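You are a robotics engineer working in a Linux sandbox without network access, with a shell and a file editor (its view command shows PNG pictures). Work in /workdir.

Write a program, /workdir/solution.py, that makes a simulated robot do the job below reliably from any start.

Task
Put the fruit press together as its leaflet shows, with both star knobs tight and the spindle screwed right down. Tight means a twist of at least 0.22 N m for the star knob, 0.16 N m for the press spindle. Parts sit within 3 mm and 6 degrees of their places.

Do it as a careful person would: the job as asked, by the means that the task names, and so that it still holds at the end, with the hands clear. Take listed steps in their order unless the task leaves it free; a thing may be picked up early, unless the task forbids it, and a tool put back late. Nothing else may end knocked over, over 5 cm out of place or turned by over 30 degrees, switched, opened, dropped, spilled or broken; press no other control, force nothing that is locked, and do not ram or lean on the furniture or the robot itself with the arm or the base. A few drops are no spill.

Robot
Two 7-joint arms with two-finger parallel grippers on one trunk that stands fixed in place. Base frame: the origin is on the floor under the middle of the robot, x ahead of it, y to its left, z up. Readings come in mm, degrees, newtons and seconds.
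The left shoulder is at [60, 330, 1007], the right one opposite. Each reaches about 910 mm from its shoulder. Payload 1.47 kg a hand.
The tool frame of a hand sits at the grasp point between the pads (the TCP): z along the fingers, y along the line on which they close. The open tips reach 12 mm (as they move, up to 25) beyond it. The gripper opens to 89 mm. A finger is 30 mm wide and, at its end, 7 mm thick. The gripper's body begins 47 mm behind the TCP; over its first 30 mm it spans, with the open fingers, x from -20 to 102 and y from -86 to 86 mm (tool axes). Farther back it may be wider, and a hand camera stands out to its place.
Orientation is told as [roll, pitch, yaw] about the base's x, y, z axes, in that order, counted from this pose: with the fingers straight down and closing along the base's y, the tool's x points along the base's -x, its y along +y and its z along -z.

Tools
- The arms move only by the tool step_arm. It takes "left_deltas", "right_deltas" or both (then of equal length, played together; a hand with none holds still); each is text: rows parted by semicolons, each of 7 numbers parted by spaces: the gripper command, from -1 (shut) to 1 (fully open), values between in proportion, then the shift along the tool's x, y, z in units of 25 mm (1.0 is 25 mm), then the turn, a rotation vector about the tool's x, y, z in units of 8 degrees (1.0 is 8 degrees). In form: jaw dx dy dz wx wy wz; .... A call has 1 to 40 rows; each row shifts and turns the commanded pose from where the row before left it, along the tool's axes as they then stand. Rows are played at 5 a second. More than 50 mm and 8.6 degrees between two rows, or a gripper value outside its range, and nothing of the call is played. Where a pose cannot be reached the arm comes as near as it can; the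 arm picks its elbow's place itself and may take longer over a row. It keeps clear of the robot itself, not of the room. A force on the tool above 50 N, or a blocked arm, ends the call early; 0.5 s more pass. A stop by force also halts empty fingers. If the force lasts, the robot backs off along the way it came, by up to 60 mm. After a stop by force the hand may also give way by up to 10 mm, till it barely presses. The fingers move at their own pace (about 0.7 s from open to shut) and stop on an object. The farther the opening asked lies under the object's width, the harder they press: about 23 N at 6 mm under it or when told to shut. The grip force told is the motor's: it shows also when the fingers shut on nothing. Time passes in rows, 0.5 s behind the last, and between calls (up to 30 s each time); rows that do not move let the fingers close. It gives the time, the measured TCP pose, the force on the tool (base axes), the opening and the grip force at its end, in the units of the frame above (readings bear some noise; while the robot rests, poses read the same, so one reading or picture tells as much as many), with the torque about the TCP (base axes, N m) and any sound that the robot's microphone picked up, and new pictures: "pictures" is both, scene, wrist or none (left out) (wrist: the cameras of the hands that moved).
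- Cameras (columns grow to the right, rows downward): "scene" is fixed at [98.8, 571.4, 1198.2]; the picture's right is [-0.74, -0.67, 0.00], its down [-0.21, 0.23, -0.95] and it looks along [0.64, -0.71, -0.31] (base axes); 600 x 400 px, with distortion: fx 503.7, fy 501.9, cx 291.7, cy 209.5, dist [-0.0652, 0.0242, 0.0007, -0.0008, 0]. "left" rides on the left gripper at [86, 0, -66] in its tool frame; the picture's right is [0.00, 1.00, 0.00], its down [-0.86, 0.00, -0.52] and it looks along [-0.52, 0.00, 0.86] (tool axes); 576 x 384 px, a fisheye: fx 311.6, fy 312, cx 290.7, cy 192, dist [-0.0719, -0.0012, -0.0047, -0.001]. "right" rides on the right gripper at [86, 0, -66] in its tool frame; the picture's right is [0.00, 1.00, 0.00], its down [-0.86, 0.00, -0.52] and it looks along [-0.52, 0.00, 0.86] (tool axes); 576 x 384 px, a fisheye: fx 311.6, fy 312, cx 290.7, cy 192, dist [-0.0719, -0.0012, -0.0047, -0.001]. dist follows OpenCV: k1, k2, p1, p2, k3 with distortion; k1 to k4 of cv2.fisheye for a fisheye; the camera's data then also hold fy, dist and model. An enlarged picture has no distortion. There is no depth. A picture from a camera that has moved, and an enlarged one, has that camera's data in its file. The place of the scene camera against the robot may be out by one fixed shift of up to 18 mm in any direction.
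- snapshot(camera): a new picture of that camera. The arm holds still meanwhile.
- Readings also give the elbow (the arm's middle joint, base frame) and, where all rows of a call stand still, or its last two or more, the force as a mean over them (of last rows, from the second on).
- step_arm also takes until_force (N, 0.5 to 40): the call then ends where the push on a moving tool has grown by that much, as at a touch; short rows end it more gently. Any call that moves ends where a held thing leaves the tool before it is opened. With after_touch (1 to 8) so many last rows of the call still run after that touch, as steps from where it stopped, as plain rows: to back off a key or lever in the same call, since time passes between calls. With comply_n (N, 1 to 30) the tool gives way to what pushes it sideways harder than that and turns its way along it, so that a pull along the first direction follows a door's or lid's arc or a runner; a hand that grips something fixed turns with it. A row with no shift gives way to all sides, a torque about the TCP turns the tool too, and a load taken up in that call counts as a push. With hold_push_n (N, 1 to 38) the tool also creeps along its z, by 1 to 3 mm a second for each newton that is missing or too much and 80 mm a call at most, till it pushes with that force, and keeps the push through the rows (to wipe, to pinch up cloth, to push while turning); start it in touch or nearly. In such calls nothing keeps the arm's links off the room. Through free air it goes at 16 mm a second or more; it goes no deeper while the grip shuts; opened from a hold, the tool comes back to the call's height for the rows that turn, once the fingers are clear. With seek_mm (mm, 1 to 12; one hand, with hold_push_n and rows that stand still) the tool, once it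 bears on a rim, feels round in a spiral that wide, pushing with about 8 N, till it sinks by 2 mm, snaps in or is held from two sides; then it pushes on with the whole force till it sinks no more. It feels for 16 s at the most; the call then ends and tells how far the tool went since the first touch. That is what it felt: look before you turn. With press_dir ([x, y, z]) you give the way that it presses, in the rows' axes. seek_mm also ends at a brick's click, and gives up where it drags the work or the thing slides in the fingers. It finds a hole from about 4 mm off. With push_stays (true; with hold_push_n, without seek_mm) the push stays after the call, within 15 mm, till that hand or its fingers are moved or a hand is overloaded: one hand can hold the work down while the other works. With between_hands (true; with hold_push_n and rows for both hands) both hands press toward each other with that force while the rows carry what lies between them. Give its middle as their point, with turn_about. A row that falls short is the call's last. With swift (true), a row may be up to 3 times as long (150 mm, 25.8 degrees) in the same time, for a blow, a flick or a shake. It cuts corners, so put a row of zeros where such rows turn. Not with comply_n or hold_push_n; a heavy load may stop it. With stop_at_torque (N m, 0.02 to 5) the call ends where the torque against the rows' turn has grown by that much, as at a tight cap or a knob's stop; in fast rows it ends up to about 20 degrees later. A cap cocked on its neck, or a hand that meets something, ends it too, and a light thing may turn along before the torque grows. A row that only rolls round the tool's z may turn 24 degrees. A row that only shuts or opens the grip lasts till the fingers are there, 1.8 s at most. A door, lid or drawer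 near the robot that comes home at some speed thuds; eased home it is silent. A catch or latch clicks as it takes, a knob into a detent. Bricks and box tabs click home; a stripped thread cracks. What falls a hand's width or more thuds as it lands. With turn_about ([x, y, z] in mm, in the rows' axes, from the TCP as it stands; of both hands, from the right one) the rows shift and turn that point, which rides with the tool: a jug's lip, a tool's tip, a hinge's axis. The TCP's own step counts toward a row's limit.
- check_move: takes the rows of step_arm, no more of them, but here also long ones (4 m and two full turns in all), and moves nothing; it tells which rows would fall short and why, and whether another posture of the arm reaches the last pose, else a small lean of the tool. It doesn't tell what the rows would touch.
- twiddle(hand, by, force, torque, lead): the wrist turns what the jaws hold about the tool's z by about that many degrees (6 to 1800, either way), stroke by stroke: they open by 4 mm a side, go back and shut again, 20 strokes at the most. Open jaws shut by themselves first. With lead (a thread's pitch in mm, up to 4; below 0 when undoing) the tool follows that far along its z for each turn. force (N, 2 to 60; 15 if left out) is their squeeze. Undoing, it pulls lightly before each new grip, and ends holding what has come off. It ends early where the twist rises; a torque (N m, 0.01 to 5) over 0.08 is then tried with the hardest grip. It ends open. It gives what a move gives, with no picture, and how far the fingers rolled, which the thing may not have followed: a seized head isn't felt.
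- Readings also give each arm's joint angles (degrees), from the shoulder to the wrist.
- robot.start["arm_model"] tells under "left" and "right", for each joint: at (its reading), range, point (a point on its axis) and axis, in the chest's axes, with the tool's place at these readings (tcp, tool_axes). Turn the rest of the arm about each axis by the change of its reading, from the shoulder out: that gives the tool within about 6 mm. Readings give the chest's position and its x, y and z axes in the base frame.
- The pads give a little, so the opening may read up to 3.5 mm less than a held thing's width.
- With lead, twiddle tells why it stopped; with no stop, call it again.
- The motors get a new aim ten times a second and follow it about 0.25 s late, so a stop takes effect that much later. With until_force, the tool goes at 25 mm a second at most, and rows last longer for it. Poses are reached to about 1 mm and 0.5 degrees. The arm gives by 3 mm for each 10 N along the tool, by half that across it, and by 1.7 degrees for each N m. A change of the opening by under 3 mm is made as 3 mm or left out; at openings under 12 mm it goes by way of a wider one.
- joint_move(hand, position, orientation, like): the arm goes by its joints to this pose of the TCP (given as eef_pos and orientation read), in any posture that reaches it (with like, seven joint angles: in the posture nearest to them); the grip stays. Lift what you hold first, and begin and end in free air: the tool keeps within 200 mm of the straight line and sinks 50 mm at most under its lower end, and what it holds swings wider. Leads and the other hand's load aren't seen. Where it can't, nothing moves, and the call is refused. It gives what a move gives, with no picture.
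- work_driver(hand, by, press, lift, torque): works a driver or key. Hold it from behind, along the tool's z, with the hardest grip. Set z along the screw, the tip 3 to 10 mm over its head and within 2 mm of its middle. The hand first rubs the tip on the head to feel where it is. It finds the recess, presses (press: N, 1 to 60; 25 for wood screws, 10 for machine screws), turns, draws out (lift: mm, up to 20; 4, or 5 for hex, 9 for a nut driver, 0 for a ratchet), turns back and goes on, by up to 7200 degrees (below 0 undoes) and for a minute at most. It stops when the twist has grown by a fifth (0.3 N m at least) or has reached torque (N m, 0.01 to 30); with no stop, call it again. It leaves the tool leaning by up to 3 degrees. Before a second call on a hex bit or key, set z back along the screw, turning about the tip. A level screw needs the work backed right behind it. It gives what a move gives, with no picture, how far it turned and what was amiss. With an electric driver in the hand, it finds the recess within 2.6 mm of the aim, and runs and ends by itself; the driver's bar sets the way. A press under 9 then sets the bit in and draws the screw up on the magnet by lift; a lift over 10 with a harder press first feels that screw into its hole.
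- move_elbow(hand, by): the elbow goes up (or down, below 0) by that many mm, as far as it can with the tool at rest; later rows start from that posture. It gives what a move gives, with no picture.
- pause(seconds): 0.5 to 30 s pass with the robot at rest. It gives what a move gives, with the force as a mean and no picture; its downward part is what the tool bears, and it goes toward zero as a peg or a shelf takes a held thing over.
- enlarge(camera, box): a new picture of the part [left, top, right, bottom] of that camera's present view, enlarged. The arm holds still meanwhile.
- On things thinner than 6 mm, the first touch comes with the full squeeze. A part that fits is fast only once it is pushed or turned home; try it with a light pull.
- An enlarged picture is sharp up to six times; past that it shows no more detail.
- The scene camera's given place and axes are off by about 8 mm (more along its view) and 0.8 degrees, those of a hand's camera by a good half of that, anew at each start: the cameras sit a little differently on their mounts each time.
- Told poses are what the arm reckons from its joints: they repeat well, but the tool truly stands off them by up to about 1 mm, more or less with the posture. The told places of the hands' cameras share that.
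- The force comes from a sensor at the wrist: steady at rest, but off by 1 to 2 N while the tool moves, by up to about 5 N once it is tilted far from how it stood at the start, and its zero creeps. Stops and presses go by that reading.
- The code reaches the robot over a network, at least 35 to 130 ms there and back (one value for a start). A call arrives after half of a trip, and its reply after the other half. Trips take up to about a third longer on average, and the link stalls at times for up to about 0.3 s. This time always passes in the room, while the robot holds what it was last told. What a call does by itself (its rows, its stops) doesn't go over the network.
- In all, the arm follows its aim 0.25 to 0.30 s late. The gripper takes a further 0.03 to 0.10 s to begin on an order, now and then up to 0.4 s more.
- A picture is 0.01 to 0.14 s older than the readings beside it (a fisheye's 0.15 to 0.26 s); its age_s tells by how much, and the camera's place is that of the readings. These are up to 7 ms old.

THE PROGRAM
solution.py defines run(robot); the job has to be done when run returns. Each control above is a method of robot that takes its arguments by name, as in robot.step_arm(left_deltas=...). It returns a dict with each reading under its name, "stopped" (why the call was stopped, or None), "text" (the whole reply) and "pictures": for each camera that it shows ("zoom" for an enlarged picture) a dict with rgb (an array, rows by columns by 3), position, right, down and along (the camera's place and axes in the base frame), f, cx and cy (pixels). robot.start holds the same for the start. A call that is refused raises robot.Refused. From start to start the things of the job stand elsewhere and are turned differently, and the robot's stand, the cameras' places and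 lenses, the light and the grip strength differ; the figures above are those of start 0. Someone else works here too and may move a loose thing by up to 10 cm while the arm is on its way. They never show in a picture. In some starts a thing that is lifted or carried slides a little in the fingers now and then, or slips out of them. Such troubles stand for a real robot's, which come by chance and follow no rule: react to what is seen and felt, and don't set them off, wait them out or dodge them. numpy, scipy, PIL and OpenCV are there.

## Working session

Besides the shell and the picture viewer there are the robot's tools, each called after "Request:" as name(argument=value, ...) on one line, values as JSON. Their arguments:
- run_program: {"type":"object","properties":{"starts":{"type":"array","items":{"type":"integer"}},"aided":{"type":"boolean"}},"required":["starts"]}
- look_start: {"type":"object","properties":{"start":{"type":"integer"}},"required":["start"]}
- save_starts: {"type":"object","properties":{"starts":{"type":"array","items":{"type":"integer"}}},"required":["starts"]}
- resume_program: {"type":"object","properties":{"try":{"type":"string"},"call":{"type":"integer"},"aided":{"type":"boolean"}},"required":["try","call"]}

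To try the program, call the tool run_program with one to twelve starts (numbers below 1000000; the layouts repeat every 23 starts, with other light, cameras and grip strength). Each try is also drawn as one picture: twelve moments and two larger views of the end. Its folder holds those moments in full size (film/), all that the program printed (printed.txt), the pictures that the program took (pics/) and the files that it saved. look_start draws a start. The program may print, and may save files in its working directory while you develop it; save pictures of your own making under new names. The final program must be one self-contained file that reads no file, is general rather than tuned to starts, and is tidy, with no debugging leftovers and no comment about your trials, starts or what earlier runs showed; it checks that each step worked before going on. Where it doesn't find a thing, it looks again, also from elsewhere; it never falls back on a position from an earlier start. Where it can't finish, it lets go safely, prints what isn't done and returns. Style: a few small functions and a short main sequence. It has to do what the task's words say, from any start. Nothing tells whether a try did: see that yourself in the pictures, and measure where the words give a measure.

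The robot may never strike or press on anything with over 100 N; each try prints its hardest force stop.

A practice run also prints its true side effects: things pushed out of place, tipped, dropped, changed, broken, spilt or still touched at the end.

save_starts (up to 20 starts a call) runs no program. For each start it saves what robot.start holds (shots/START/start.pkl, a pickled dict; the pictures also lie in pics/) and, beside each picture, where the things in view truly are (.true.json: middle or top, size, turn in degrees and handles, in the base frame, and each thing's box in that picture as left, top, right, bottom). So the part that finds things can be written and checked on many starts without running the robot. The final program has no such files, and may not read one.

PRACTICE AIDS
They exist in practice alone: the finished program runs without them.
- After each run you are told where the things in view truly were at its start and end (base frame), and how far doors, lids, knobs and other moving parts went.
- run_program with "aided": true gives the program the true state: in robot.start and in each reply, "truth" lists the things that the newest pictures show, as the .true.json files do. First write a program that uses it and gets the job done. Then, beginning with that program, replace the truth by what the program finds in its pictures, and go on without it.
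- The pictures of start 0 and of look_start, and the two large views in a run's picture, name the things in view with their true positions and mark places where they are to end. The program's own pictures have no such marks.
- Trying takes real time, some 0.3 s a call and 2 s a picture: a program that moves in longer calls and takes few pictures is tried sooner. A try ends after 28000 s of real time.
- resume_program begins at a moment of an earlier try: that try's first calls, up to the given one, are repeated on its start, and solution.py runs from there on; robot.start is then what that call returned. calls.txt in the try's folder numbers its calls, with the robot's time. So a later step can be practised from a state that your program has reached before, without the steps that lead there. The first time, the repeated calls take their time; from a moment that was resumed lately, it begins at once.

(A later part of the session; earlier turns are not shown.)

Request:
run_program(starts=[29,46,47,48,50,51,52,55,57,59,61,63], aided=true)

```text
start 29: the program ran to its end; ended at 1152 s after 559 calls; force stops 0; side effects: none; picture: runs/028_start29/film.png
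truly, at the start (base frame, mm): basket stave middle [634.0, 300.0, 796.0], turned -90.0 degrees; basket stave middle [634.0, 262.0, 796.0], turned -90.0 degrees; basket stave middle [634.0, 224.0, 796.0], turned -90.0 degrees; basket stave middle [634.0, 186.0, 796.0], turned -90.0 degrees; basket stave middle [634.0, 148.0, 796.0], turned -90.0 degrees; basket stave middle [634.0, 110.0, 796.0], turned -90.0 degrees; basket stave middle [706.0, 300.0, 796.0], turned -90.0 degrees; basket stave middle [706.0, 262.0, 796.0], turned -90.0 degrees; basket stave middle [706.0, 224.0, 796.0], turned -90.0 degrees; basket stave middle [706.0, 186.0, 796.0], turned -90.0 degrees; basket stave middle [706.0, 148.0, 796.0], turned -90.0 degrees; basket stave middle [706.0, 110.0, 796.0], turned -90.0 degrees; basket hoop middle [826.0, -373.0, 749.0], turned 92.0 degrees; pressing plate middle [841.0, 192.0, 782.0], turned 172.0 degrees; press crossbeam middle [580.0, -88.0, 754.0], turned -89.0 degrees; spacer sleeve middle [504.0, -33.0, 770.0], turned 27.0 degrees
truly, at the end (base frame, mm): basket stave middle [664.0, -100.0, 817.0], turned -90.0 degrees; basket stave middle [673.0, -130.0, 817.0], turned 120.0 degrees; basket stave middle [695.0, -151.0, 817.0], turned 150.0 degrees; basket stave middle [725.0, -160.0, 817.0], turned 180.0 degrees; basket stave middle [777.0, -130.0, 817.0], turned -120.0 degrees; basket stave middle [755.0, -151.0, 817.0], turned -150.0 degrees; basket stave middle [725.0, -40.0, 817.0], turned 0.0 degrees; basket stave middle [695.0, -48.0, 817.0], turned 30.0 degrees; basket stave middle [673.0, -70.0, 817.0], turned -120.0 degrees; basket stave middle [777.0, -70.0, 817.0], turned -60.0 degrees; basket stave middle [754.0,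 -48.0, 817.0], turned -30.0 degrees; basket stave middle [785.0, -99.0, 817.0], turned -90.0 degrees; basket hoop middle [724.0, -100.0, 862.0], turned -180.0 degrees; pressing plate middle [723.0, -99.0, 828.0], turned 135.0 degrees; press crossbeam middle [724.0, -101.0, 914.0], turned -90.0 degrees; spacer sleeve middle [725.0, -217.0, 870.0], turned 94.0 degrees

start 46: the program ran to its end; ended at 1182 s after 560 calls; force stops 0; side effects: none; picture: runs/028_start46/film.png
truly, at the start (base frame, mm): basket stave middle [634.0, 200.0, 796.0], turned -90.0 degrees; basket stave middle [634.0, 162.0, 796.0], turned -90.0 degrees; basket stave middle [634.0, 124.0, 796.0], turned -90.0 degrees; basket stave middle [634.0, 86.0, 796.0], turned -90.0 degrees; basket stave middle [634.0, 48.0, 796.0], turned -90.0 degrees; basket stave middle [634.0, 10.0, 796.0], turned -90.0 degrees; basket stave middle [706.0, 200.0, 796.0], turned -90.0 degrees; basket stave middle [706.0, 162.0, 796.0], turned -90.0 degrees; basket stave middle [706.0, 124.0, 796.0], turned -90.0 degrees; basket stave middle [706.0, 86.0, 796.0], turned -90.0 degrees; basket stave middle [706.0, 48.0, 796.0], turned -90.0 degrees; basket stave middle [706.0, 10.0, 796.0], turned -90.0 degrees; basket hoop middle [765.0, -576.0, 749.0], turned 96.0 degrees; pressing plate middle [857.0, 110.0, 782.0], turned -90.0 degrees; press crossbeam middle [540.0, -156.0, 754.0], turned 87.0 degrees; spacer sleeve middle [614.0, -167.0, 770.0], turned 116.0 degrees
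truly, at the end (base frame, mm): basket stave middle [725.0, -140.0, 817.0], turned -180.0 degrees; basket stave middle [674.0, -230.0, 817.0], turned 121.0 degrees; basket stave middle [696.0, -252.0, 817.0], turned 150.0 degrees; basket stave middle [725.0, -259.0, 817.0], turned -180.0 degrees; basket stave middle [777.0, -230.0, 817.0], turned -120.0 degrees; basket stave middle [755.0, -252.0, 817.0], turned -149.0 degrees; basket stave middle [665.0, -201.0, 817.0], turned 91.0 degrees; basket stave middle [673.0, -170.0, 817.0], turned -120.0 degrees; basket stave middle [695.0, -149.0, 817.0], turned -150.0 degrees; basket stave middle [777.0, -170.0, 817.0], turned -59.0 degrees; basket stave middle [755.0, -148.0, 817.0], turned -30.0 degrees; basket stave middle [785.0, -199.0, 817.0], turned -90.0 degrees; basket hoop middle [725.0, -200.0, 862.0], turned 130.0 degrees; pressing plate middle [727.0, -202.0, 828.0], turned -102.0 degrees; press crossbeam middle [725.0, -201.0, 914.0], turned 90.0 degrees; spacer sleeve middle [726.0, -318.0, 870.0], turned 118.0 degrees

start 47: the program ran to its end; ended at 1182 s after 563 calls; force stops 0; side effects: none; picture: runs/028_start47/film.png
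truly, at the start (base frame, mm): basket stave middle [634.0, 300.0, 796.0], turned -90.0 degrees; basket stave middle [634.0, 262.0, 796.0], turned -90.0 degrees; basket stave middle [634.0, 224.0, 796.0], turned -90.0 degrees; basket stave middle [634.0, 186.0, 796.0], turned -90.0 degrees; basket stave middle [634.0, 148.0, 796.0], turned -90.0 degrees; basket stave middle [634.0, 110.0, 796.0], turned -90.0 degrees; basket stave middle [706.0, 300.0, 796.0], turned -90.0 degrees; basket stave middle [706.0, 262.0, 796.0], turned -90.0 degrees; basket stave middle [706.0, 224.0, 796.0], turned -90.0 degrees; basket stave middle [706.0, 186.0, 796.0], turned -90.0 degrees; basket stave middle [706.0, 148.0, 796.0], turned -90.0 degrees; basket stave middle [706.0, 110.0, 796.0], turned -90.0 degrees; basket hoop middle [804.0, -349.0, 749.0], turned 16.0 degrees; pressing plate middle [908.0, 213.0, 782.0], turned -119.0 degrees; press crossbeam middle [562.0, -51.0, 754.0], turned -95.0 degrees; spacer sleeve middle [598.0, 395.0, 770.0], turned 135.0 degrees
truly, at the end (base frame, mm): basket stave middle [666.0, -100.0, 817.0], turned -90.0 degrees; basket stave middle [673.0, -130.0, 817.0], turned 120.0 degrees; basket stave middle [695.0, -152.0, 817.0], turned 150.0 degrees; basket stave middle [725.0, -160.0, 817.0], turned -179.0 degrees; basket stave middle [777.0, -130.0, 817.0], turned -120.0 degrees; basket stave middle [755.0, -152.0, 817.0], turned -150.0 degrees; basket stave middle [726.0, -40.0, 817.0], turned 1.0 degrees; basket stave middle [695.0, -48.0, 817.0], turned 31.0 degrees; basket stave middle [673.0, -70.0, 817.0], turned -119.0 degrees; basket stave middle [777.0, -70.0, 817.0], turned -60.0 degrees; basket stave middle [755.0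, -48.0, 817.0], turned -30.0 degrees; basket stave middle [785.0, -100.0, 817.0], turned -90.0 degrees; basket hoop middle [725.0, -100.0, 862.0], turned 32.0 degrees; pressing plate middle [725.0, -101.0, 828.0], turned -115.0 degrees; press crossbeam middle [725.0, -100.0, 914.0], turned -90.0 degrees; spacer sleeve middle [724.0, 18.0, 870.0], turned 179.0 degrees

start 48: the program ran to its end; ended at 1172 s after 560 calls; force stops 0; side effects: none; picture: runs/028_start48/film.png
truly, at the start (base frame, mm): basket stave middle [634.0, 300.0, 796.0], turned -90.0 degrees; basket stave middle [634.0, 262.0, 796.0], turned -90.0 degrees; basket stave middle [634.0, 224.0, 796.0], turned -90.0 degrees; basket stave middle [634.0, 186.0, 796.0], turned -90.0 degrees; basket stave middle [634.0, 148.0, 796.0], turned -90.0 degrees; basket stave middle [634.0, 110.0, 796.0], turned -90.0 degrees; basket stave middle [706.0, 300.0, 796.0], turned -90.0 degrees; basket stave middle [706.0, 262.0, 796.0], turned -90.0 degrees; basket stave middle [706.0, 224.0, 796.0], turned -90.0 degrees; basket stave middle [706.0, 186.0, 796.0], turned -90.0 degrees; basket stave middle [706.0, 148.0, 796.0], turned -90.0 degrees; basket stave middle [706.0, 110.0, 796.0], turned -90.0 degrees; basket hoop middle [786.0, -358.0, 749.0], turned 160.0 degrees; pressing plate middle [884.0, 251.0, 782.0], turned -135.0 degrees; press crossbeam middle [545.0, -54.0, 754.0], turned -98.0 degrees; spacer sleeve middle [523.0, 122.0, 770.0], turned 20.0 degrees
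truly, at the end (base frame, mm): basket stave middle [663.0, -100.0, 817.0], turned -90.0 degrees; basket stave middle [668.0, -129.0, 818.0], turned 119.0 degrees; basket stave middle [695.0, -152.0, 817.0], turned 151.0 degrees; basket stave middle [725.0, -157.0, 817.0], turned 180.0 degrees; basket stave middle [777.0, -130.0, 817.0], turned -120.0 degrees; basket stave middle [754.0, -149.0, 817.0], turned -150.0 degrees; basket stave middle [725.0, -40.0, 817.0], turned 0.0 degrees; basket stave middle [694.0, -45.0, 817.0], turned 30.0 degrees; basket stave middle [673.0, -71.0, 817.0], turned -120.0 degrees; basket stave middle [776.0, -71.0, 817.0], turned -60.0 degrees; basket stave middle [754.0, -50.0, 817.0], turned -30.0 degrees; basket stave middle [785.0, -101.0, 817.0], turned -90.0 degrees; basket hoop middle [708.0, -94.0, 868.0], turned 172.0 degrees; pressing plate middle [722.0, -102.0, 828.0], turned -163.0 degrees; press crossbeam middle [725.0, -100.0, 914.0], turned -90.0 degrees; spacer sleeve middle [725.0, -218.0, 870.0], turned 72.0 degrees

start 50: the program ran to its end; ended at 1195 s after 565 calls; force stops 0; side effects: none; picture: runs/028_start50/film.png
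truly, at the start (base frame, mm): basket stave middle [634.0, 350.0, 796.0], turned -90.0 degrees; basket stave middle [634.0, 312.0, 796.0], turned -90.0 degrees; basket stave middle [634.0, 274.0, 796.0], turned -90.0 degrees; basket stave middle [634.0, 236.0, 796.0], turned -90.0 degrees; basket stave middle [634.0, 198.0, 796.0], turned -90.0 degrees; basket stave middle [634.0, 160.0, 796.0], turned -90.0 degrees; basket stave middle [706.0, 350.0, 796.0], turned -90.0 degrees; basket stave middle [706.0, 312.0, 796.0], turned -90.0 degrees; basket stave middle [706.0, 274.0, 796.0], turned -90.0 degrees; basket stave middle [706.0, 236.0, 796.0], turned -90.0 degrees; basket stave middle [706.0, 198.0, 796.0], turned -90.0 degrees; basket stave middle [706.0, 160.0, 796.0], turned -90.0 degrees; basket hoop middle [759.0, -332.0, 749.0], turned 90.0 degrees; pressing plate middle [942.0, 233.0, 782.0], turned 14.0 degrees; press crossbeam middle [569.0, 16.0, 754.0], turned -94.0 degrees; spacer sleeve middle [839.0, 155.0, 770.0], turned 68.0 degrees
truly, at the end (base frame, mm): basket stave middle [665.0, -50.0, 817.0], turned 90.0 degrees; basket stave middle [695.0, 1.0, 817.0], turned -150.0 degrees; basket stave middle [696.0, -102.0, 817.0], turned 150.0 degrees; basket stave middle [725.0, -110.0, 817.0], turned -180.0 degrees; basket stave middle [777.0, -80.0, 817.0], turned -120.0 degrees; basket stave middle [785.0, -51.0, 817.0], turned -90.0 degrees; basket stave middle [673.0, -20.0, 817.0], turned -120.0 degrees; basket stave middle [725.0, 9.0, 817.0], turned 180.0 degrees; basket stave middle [673.0, -80.0, 817.0], turned 120.0 degrees; basket stave middle [777.0, -20.0, 817.0], turned 120.0 degrees; basket stave middle [754.0, 1.0, 817.0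], turned -30.0 degrees; basket stave middle [754.0, -102.0, 817.0], turned -150.0 degrees; basket hoop middle [725.0, -50.0, 862.0], turned 100.0 degrees; pressing plate middle [725.0, -50.0, 828.0], turned 10.0 degrees; press crossbeam middle [726.0, -51.0, 914.0], turned -90.0 degrees; spacer sleeve middle [725.0, -168.0, 870.0], turned 80.0 degrees

start 51: the program ran to its end; ended at 1221 s after 556 calls; force stops 0; side effects: none; picture: runs/028_start51/film.png
truly, at the start (base frame, mm): basket stave middle [634.0, 200.0, 796.0], turned -90.0 degrees; basket stave middle [634.0, 162.0, 796.0], turned -90.0 degrees; basket stave middle [634.0, 124.0, 796.0], turned -90.0 degrees; basket stave middle [634.0, 86.0, 796.0], turned -90.0 degrees; basket stave middle [634.0, 48.0, 796.0], turned -90.0 degrees; basket stave middle [634.0, 10.0, 796.0], turned -90.0 degrees; basket stave middle [706.0, 200.0, 796.0], turned -90.0 degrees; basket stave middle [706.0, 162.0, 796.0], turned -90.0 degrees; basket stave middle [706.0, 124.0, 796.0], turned -90.0 degrees; basket stave middle [706.0, 86.0, 796.0], turned -90.0 degrees; basket stave middle [706.0, 48.0, 796.0], turned -90.0 degrees; basket stave middle [706.0, 10.0, 796.0], turned -90.0 degrees; basket hoop middle [814.0, -456.0, 749.0], turned 159.0 degrees; pressing plate middle [559.0, 158.0, 782.0], turned 1.0 degrees; press crossbeam middle [562.0, -266.0, 754.0], turned -90.0 degrees; spacer sleeve middle [769.0, -1.0, 770.0], turned 56.0 degrees
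truly, at the end (base frame, mm): basket stave middle [725.0, -140.0, 817.0], turned 179.0 degrees; basket stave middle [673.0, -229.0, 817.0], turned 120.0 degrees; basket stave middle [696.0, -252.0, 817.0], turned 150.0 degrees; basket stave middle [724.0, -260.0, 817.0], turned 180.0 degrees; basket stave middle [777.0, -230.0, 817.0], turned -119.0 degrees; basket stave middle [755.0, -252.0, 817.0], turned -150.0 degrees; basket stave middle [666.0, -200.0, 817.0], turned 90.0 degrees; basket stave middle [673.0, -170.0, 817.0], turned -120.0 degrees; basket stave middle [695.0, -148.0, 817.0], turned -150.0 degrees; basket stave middle [776.0, -170.0, 817.0], turned -60.0 degrees; basket stave middle [754.0, -148.0, 817.0], turned -31.0 degrees; basket stave middle [785.0, -199.0, 817.0], turned -90.0 degrees; basket hoop middle [725.0, -200.0, 862.0], turned -102.0 degrees; pressing plate middle [725.0, -199.0, 828.0], turned -47.0 degrees; press crossbeam middle [725.0, -200.0, 914.0], turned -90.0 degrees; spacer sleeve middle [725.0, -318.0, 870.0], turned 31.0 degrees

start 52: the program ran to its end; ended at 1196 s after 579 calls; force stops 0; side effects: none; picture: runs/028_start52/film.png
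truly, at the start (base frame, mm): basket stave middle [634.0, 300.0, 796.0], turned -90.0 degrees; basket stave middle [634.0, 262.0, 796.0], turned -90.0 degrees; basket stave middle [634.0, 224.0, 796.0], turned -90.0 degrees; basket stave middle [634.0, 186.0, 796.0], turned -90.0 degrees; basket stave middle [634.0, 148.0, 796.0], turned -90.0 degrees; basket stave middle [634.0, 110.0, 796.0], turned -90.0 degrees; basket stave middle [706.0, 300.0, 796.0], turned -90.0 degrees; basket stave middle [706.0, 262.0, 796.0], turned -90.0 degrees; basket stave middle [706.0, 224.0, 796.0], turned -90.0 degrees; basket stave middle [706.0, 186.0, 796.0], turned -90.0 degrees; basket stave middle [706.0, 148.0, 796.0], turned -90.0 degrees; basket stave middle [706.0, 110.0, 796.0], turned -90.0 degrees; basket hoop middle [826.0, -374.0, 749.0], turned 92.0 degrees; pressing plate middle [841.0, 191.0, 782.0], turned 172.0 degrees; press crossbeam middle [580.0, -89.0, 754.0], turned -89.0 degrees; spacer sleeve middle [504.0, -33.0, 770.0], turned 27.0 degrees
truly, at the end (base frame, mm): basket stave middle [666.0, -101.0, 817.0], turned -90.0 degrees; basket stave middle [673.0, -130.0, 817.0], turned 120.0 degrees; basket stave middle [695.0, -153.0, 817.0], turned 150.0 degrees; basket stave middle [725.0, -160.0, 817.0], turned -180.0 degrees; basket stave middle [777.0, -130.0, 817.0], turned -120.0 degrees; basket stave middle [755.0, -153.0, 817.0], turned -150.0 degrees; basket stave middle [725.0, -41.0, 817.0], turned 0.0 degrees; basket stave middle [695.0, -49.0, 817.0], turned 30.0 degrees; basket stave middle [673.0, -71.0, 817.0], turned -120.0 degrees; basket stave middle [777.0, -70.0, 817.0], turned -60.0 degrees; basket stave middle [754.0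, -48.0, 817.0], turned -30.0 degrees; basket stave middle [785.0, -101.0, 817.0], turned -90.0 degrees; basket hoop middle [725.0, -100.0, 862.0], turned 179.0 degrees; pressing plate middle [725.0, -101.0, 828.0], turned 170.0 degrees; press crossbeam middle [726.0, -100.0, 914.0], turned -90.0 degrees; spacer sleeve middle [725.0, -218.0, 870.0], turned 95.0 degrees

start 55: the program ran to its end; ended at 1278 s after 620 calls; force stops 0; side effects: none; picture: runs/028_start55/film.png
truly, at the start (base frame, mm): basket stave middle [634.0, 350.0, 796.0], turned -90.0 degrees; basket stave middle [634.0, 312.0, 796.0], turned -90.0 degrees; basket stave middle [634.0, 274.0, 796.0], turned -90.0 degrees; basket stave middle [634.0, 236.0, 796.0], turned -90.0 degrees; basket stave middle [634.0, 198.0, 796.0], turned -90.0 degrees; basket stave middle [634.0, 160.0, 796.0], turned -90.0 degrees; basket stave middle [706.0, 350.0, 796.0], turned -90.0 degrees; basket stave middle [706.0, 312.0, 796.0], turned -90.0 degrees; basket stave middle [706.0, 274.0, 796.0], turned -90.0 degrees; basket stave middle [706.0, 236.0, 796.0], turned -90.0 degrees; basket stave middle [706.0, 198.0, 796.0], turned -90.0 degrees; basket stave middle [706.0, 160.0, 796.0], turned -90.0 degrees; basket hoop middle [785.0, -322.0, 749.0], turned 180.0 degrees; pressing plate middle [905.0, 213.0, 782.0], turned 15.0 degrees; press crossbeam middle [569.0, -104.0, 754.0], turned 99.0 degrees; spacer sleeve middle [537.0, 412.0, 770.0], turned 108.0 degrees
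truly, at the end (base frame, mm): basket stave middle [666.0, -51.0, 817.0], turned 90.0 degrees; basket stave middle [695.0, 1.0, 817.0], turned -150.0 degrees; basket stave middle [695.0, -102.0, 817.0], turned 150.0 degrees; basket stave middle [725.0, -111.0, 817.0], turned 179.0 degrees; basket stave middle [776.0, -80.0, 817.0], turned -120.0 degrees; basket stave middle [785.0, -50.0, 817.0], turned -90.0 degrees; basket stave middle [674.0, -21.0, 817.0], turned -120.0 degrees; basket stave middle [725.0, 10.0, 817.0], turned -180.0 degrees; basket stave middle [673.0, -81.0, 817.0], turned 120.0 degrees; basket stave middle [777.0, -20.0, 817.0], turned 120.0 degrees; basket stave middle [755.0, 1.0, 817.0], turned -30.0 degrees; basket stave middle [755.0, -103.0, 817.0], turned -150.0 degrees; basket hoop middle [726.0, -51.0, 862.0], turned 133.0 degrees; pressing plate middle [726.0, -51.0, 828.0], turned 30.0 degrees; press crossbeam middle [725.0, -51.0, 914.0], turned 90.0 degrees; spacer sleeve middle [725.0, 68.0, 870.0], turned -21.0 degrees
Trying again, as the hoop was missed

start 57: the program ran to its end; ended at 1272 s after 613 calls; force stops 0; side effects: none; picture: runs/028_start57/film.png
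truly, at the start (base frame, mm): basket stave middle [634.0, 300.0, 796.0], turned -90.0 degrees; basket stave middle [634.0, 262.0, 796.0], turned -90.0 degrees; basket stave middle [634.0, 224.0, 796.0], turned -90.0 degrees; basket stave middle [634.0, 186.0, 796.0], turned -90.0 degrees; basket stave middle [634.0, 148.0, 796.0], turned -90.0 degrees; basket stave middle [634.0, 110.0, 796.0], turned -90.0 degrees; basket stave middle [706.0, 300.0, 796.0], turned -90.0 degrees; basket stave middle [706.0, 262.0, 796.0], turned -90.0 degrees; basket stave middle [706.0, 224.0, 796.0], turned -90.0 degrees; basket stave middle [706.0, 186.0, 796.0], turned -90.0 degrees; basket stave middle [706.0, 148.0, 796.0], turned -90.0 degrees; basket stave middle [706.0, 110.0, 796.0], turned -90.0 degrees; basket hoop middle [798.0, -391.0, 749.0], turned -105.0 degrees; pressing plate middle [829.0, 247.0, 782.0], turned 62.0 degrees; press crossbeam middle [564.0, -104.0, 754.0], turned -89.0 degrees; spacer sleeve middle [614.0, -46.0, 770.0], turned -92.0 degrees
truly, at the end (base frame, mm): basket stave middle [665.0, -101.0, 817.0], turned -90.0 degrees; basket stave middle [673.0, -130.0, 817.0], turned 120.0 degrees; basket stave middle [695.0, -152.0, 817.0], turned 150.0 degrees; basket stave middle [725.0, -159.0, 817.0], turned -180.0 degrees; basket stave middle [777.0, -130.0, 817.0], turned -120.0 degrees; basket stave middle [755.0, -152.0, 817.0], turned -149.0 degrees; basket stave middle [725.0, -40.0, 817.0], turned 0.0 degrees; basket stave middle [696.0, -48.0, 817.0], turned 30.0 degrees; basket stave middle [674.0, -70.0, 817.0], turned -120.0 degrees; basket stave middle [777.0, -70.0, 817.0], turned -60.0 degrees; basket stave middle [755.0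, -49.0, 817.0], turned -30.0 degrees; basket stave middle [784.0, -100.0, 817.0], turned -90.0 degrees; basket hoop middle [725.0, -100.0, 862.0], turned -83.0 degrees; pressing plate middle [726.0, -100.0, 828.0], turned 12.0 degrees; press crossbeam middle [725.0, -101.0, 914.0], turned -90.0 degrees; spacer sleeve middle [725.0, -218.0, 870.0], turned -23.0 degrees
Trying again, as the stave is not where it was

start 59: the program ran to its end; ended at 2572 s after 1103 calls; force stops 0; side effects: none; picture: runs/028_start59/film.png
truly, at the start (base frame, mm): basket stave middle [634.0, 350.0, 796.0], turned -90.0 degrees; basket stave middle [634.0, 312.0, 796.0], turned -90.0 degrees; basket stave middle [634.0, 274.0, 796.0], turned -90.0 degrees; basket stave middle [634.0, 236.0, 796.0], turned -90.0 degrees; basket stave middle [634.0, 198.0, 796.0], turned -90.0 degrees; basket stave middle [634.0, 160.0, 796.0], turned -90.0 degrees; basket stave middle [706.0, 350.0, 796.0], turned -90.0 degrees; basket stave middle [706.0, 312.0, 796.0], turned -90.0 degrees; basket stave middle [706.0, 274.0, 796.0], turned -90.0 degrees; basket stave middle [706.0, 236.0, 796.0], turned -90.0 degrees; basket stave middle [706.0, 198.0, 796.0], turned -90.0 degrees; basket stave middle [706.0, 160.0, 796.0], turned -90.0 degrees; basket hoop middle [801.0, -376.0, 749.0], turned -8.0 degrees; pressing plate middle [897.0, 260.0, 782.0], turned -172.0 degrees; press crossbeam middle [559.0, 25.0, 754.0], turned -82.0 degrees; spacer sleeve middle [769.0, 377.0, 770.0], turned 151.0 degrees
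truly, at the end (base frame, mm): basket stave middle [673.0, -21.0, 817.0], turned 60.0 degrees; basket stave middle [725.0, 10.0, 817.0], turned -180.0 degrees; basket stave middle [726.0, -110.0, 817.0], turned 180.0 degrees; basket stave middle [777.0, -80.0, 817.0], turned -122.0 degrees; basket stave middle [755.0, 1.0, 817.0], turned -30.0 degrees; basket stave middle [861.0, -95.0, 745.0], turned -147.0 degrees; basket stave middle [695.0, 1.0, 817.0], turned -150.0 degrees; basket stave middle [673.0, -80.0, 817.0], turned 120.0 degrees; basket stave middle [777.0, -21.0, 817.0], turned 120.0 degrees; basket stave middle [695.0, -103.0, 817.0], turned -30.0 degrees; basket stave middle [755.0, -103.0, 817.0], turned -150.0 degrees; basket stave middle [785.0, -51.0, 817.0], turned -90.0 degrees; basket hoop middle [726.0, -51.0, 862.0], turned 113.0 degrees; pressing plate middle [726.0, -51.0, 828.0], turned -159.0 degrees; press crossbeam middle [725.0, -51.0, 914.0], turned -90.0 degrees; spacer sleeve middle [726.0, -169.0, 870.0], turned 78.0 degrees
Trying again, as the stave slipped out of the fingers
Trying again, as the stave slipped out of the fingers
Trying again, as the stave slipped out of the fingers
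Trying again, as the stave is not where it was
Trying again, as the stave was missed
Trying again, as the stave was missed
Trying again, as the stave slipped out of the fingers
Trying again, as the right arm fell short
Trying again, as the stave had to be shoved into the open
Trying again, as the stave had to be shoved into the open
Trying again, as the stave had to be shoved into the open
Trying again, as the stave had to be shoved into the open
STEP FAILED staves a stave could not be brought to its place
Trying again, as the crossbeam is not where it was

start 61: the program ran to its end; ended at 1372 s after 630 calls; force stops 2, the hardest at 50 N; side effects: none; picture: runs/028_start61/film.png
truly, at the start (base frame, mm): basket stave middle [634.0, 400.0, 796.0], turned -90.0 degrees; basket stave middle [634.0, 362.0, 796.0], turned -90.0 degrees; basket stave middle [634.0, 324.0, 796.0], turned -90.0 degrees; basket stave middle [634.0, 286.0, 796.0], turned -90.0 degrees; basket stave middle [634.0, 248.0, 796.0], turned -90.0 degrees; basket stave middle [634.0, 210.0, 796.0], turned -90.0 degrees; basket stave middle [706.0, 400.0, 796.0], turned -90.0 degrees; basket stave middle [706.0, 362.0, 796.0], turned -90.0 degrees; basket stave middle [706.0, 324.0, 796.0], turned -90.0 degrees; basket stave middle [706.0, 286.0, 796.0], turned -90.0 degrees; basket stave middle [706.0, 248.0, 796.0], turned -90.0 degrees; basket stave middle [706.0, 210.0, 796.0], turned -90.0 degrees; basket hoop middle [799.0, -316.0, 749.0], turned -13.0 degrees; pressing plate middle [806.0, 422.0, 782.0], turned -70.0 degrees; press crossbeam middle [550.0, 0.0, 754.0], turned -90.0 degrees; spacer sleeve middle [507.0, -107.0, 770.0], turned -92.0 degrees
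truly, at the end (base frame, mm): basket stave middle [666.0, 0.0, 817.0], turned 90.0 degrees; basket stave middle [695.0, 52.0, 817.0], turned -149.0 degrees; basket stave middle [674.0, -31.0, 817.0], turned 120.0 degrees; basket stave middle [695.0, -52.0, 817.0], turned 150.0 degrees; basket stave middle [777.0, -30.0, 817.0], turned -120.0 degrees; basket stave middle [785.0, 0.0, 817.0], turned -90.0 degrees; basket stave middle [673.0, 29.0, 817.0], turned -120.0 degrees; basket stave middle [726.0, 60.0, 817.0], turned 180.0 degrees; basket stave middle [777.0, 30.0, 817.0], turned 120.0 degrees; basket stave middle [725.0, -60.0, 817.0], turned 180.0 degrees; basket stave middle [755.0, 51.0, 817.0], turned -30.0 degrees; basket stave middle [755.0, -52.0, 817.0], turned -150.0 degrees; basket hoop middle [726.0, 0.0, 862.0], turned 0.0 degrees; pressing plate middle [726.0, -1.0, 828.0], turned -100.0 degrees; press crossbeam middle [725.0, 0.0, 914.0], turned -90.0 degrees; spacer sleeve middle [725.0, 118.0, 870.0], turned -142.0 degrees
Trying again, as the star knob is not where it was
Trying again, as the right arm fell short
Trying again, as the right arm was stopped: stopped in row 5 (right hand): the force on the tool passed its limit at 50 N (the readings are from after the stop); the commanded pose is now the measured one
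Trying again, as the right arm was stopped: stopped in row 5 (right hand): the force on the tool passed its limit at 50 N (the readings are from after the stop); the commanded pose is now the measured one
Trying again, as the star knob slipped out of the fingers

start 63: the program ran to its end; ended at 1211 s after 581 calls; force stops 0; side effects: none; picture: runs/028_start63/film.png
truly, at the start (base frame, mm): basket stave middle [634.0, 300.0, 796.0], turned -90.0 degrees; basket stave middle [634.0, 262.0, 796.0], turned -90.0 degrees; basket stave middle [634.0, 224.0, 796.0], turned -90.0 degrees; basket stave middle [634.0, 186.0, 796.0], turned -90.0 degrees; basket stave middle [634.0, 148.0, 796.0], turned -90.0 degrees; basket stave middle [634.0, 110.0, 796.0], turned -90.0 degrees; basket stave middle [706.0, 300.0, 796.0], turned -90.0 degrees; basket stave middle [706.0, 262.0, 796.0], turned -90.0 degrees; basket stave middle [706.0, 224.0, 796.0], turned -90.0 degrees; basket stave middle [706.0, 186.0, 796.0], turned -90.0 degrees; basket stave middle [706.0, 148.0, 796.0], turned -90.0 degrees; basket stave middle [706.0, 110.0, 796.0], turned -90.0 degrees; basket hoop middle [759.0, -360.0, 749.0], turned -89.0 degrees; pressing plate middle [832.0, 193.0, 782.0], turned -119.0 degrees; press crossbeam middle [562.0, -37.0, 754.0], turned -91.0 degrees; spacer sleeve middle [491.0, -13.0, 770.0], turned -81.0 degrees
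truly, at the end (base frame, mm): basket stave middle [665.0, -100.0, 817.0], turned -90.0 degrees; basket stave middle [673.0, -130.0, 817.0], turned 120.0 degrees; basket stave middle [695.0, -153.0, 817.0], turned 150.0 degrees; basket stave middle [724.0, -160.0, 817.0], turned -180.0 degrees; basket stave middle [777.0, -130.0, 817.0], turned -121.0 degrees; basket stave middle [755.0, -152.0, 817.0], turned -150.0 degrees; basket stave middle [725.0, -40.0, 817.0], turned 0.0 degrees; basket stave middle [695.0, -49.0, 817.0], turned 30.0 degrees; basket stave middle [673.0, -70.0, 817.0], turned -120.0 degrees; basket stave middle [776.0, -71.0, 817.0], turned -60.0 degrees; basket stave middle [754.0, -48.0, 817.0], turned -30.0 degrees; basket stave middle [784.0, -100.0, 817.0], turned -90.0 degrees; basket hoop middle [724.0, -100.0, 862.0], turned -81.0 degrees; pressing plate middle [726.0, -100.0, 828.0], turned -110.0 degrees; press crossbeam middle [725.0, -100.0, 914.0], turned -90.0 degrees; spacer sleeve middle [724.0, -219.0, 870.0], turned -23.0 degrees
```

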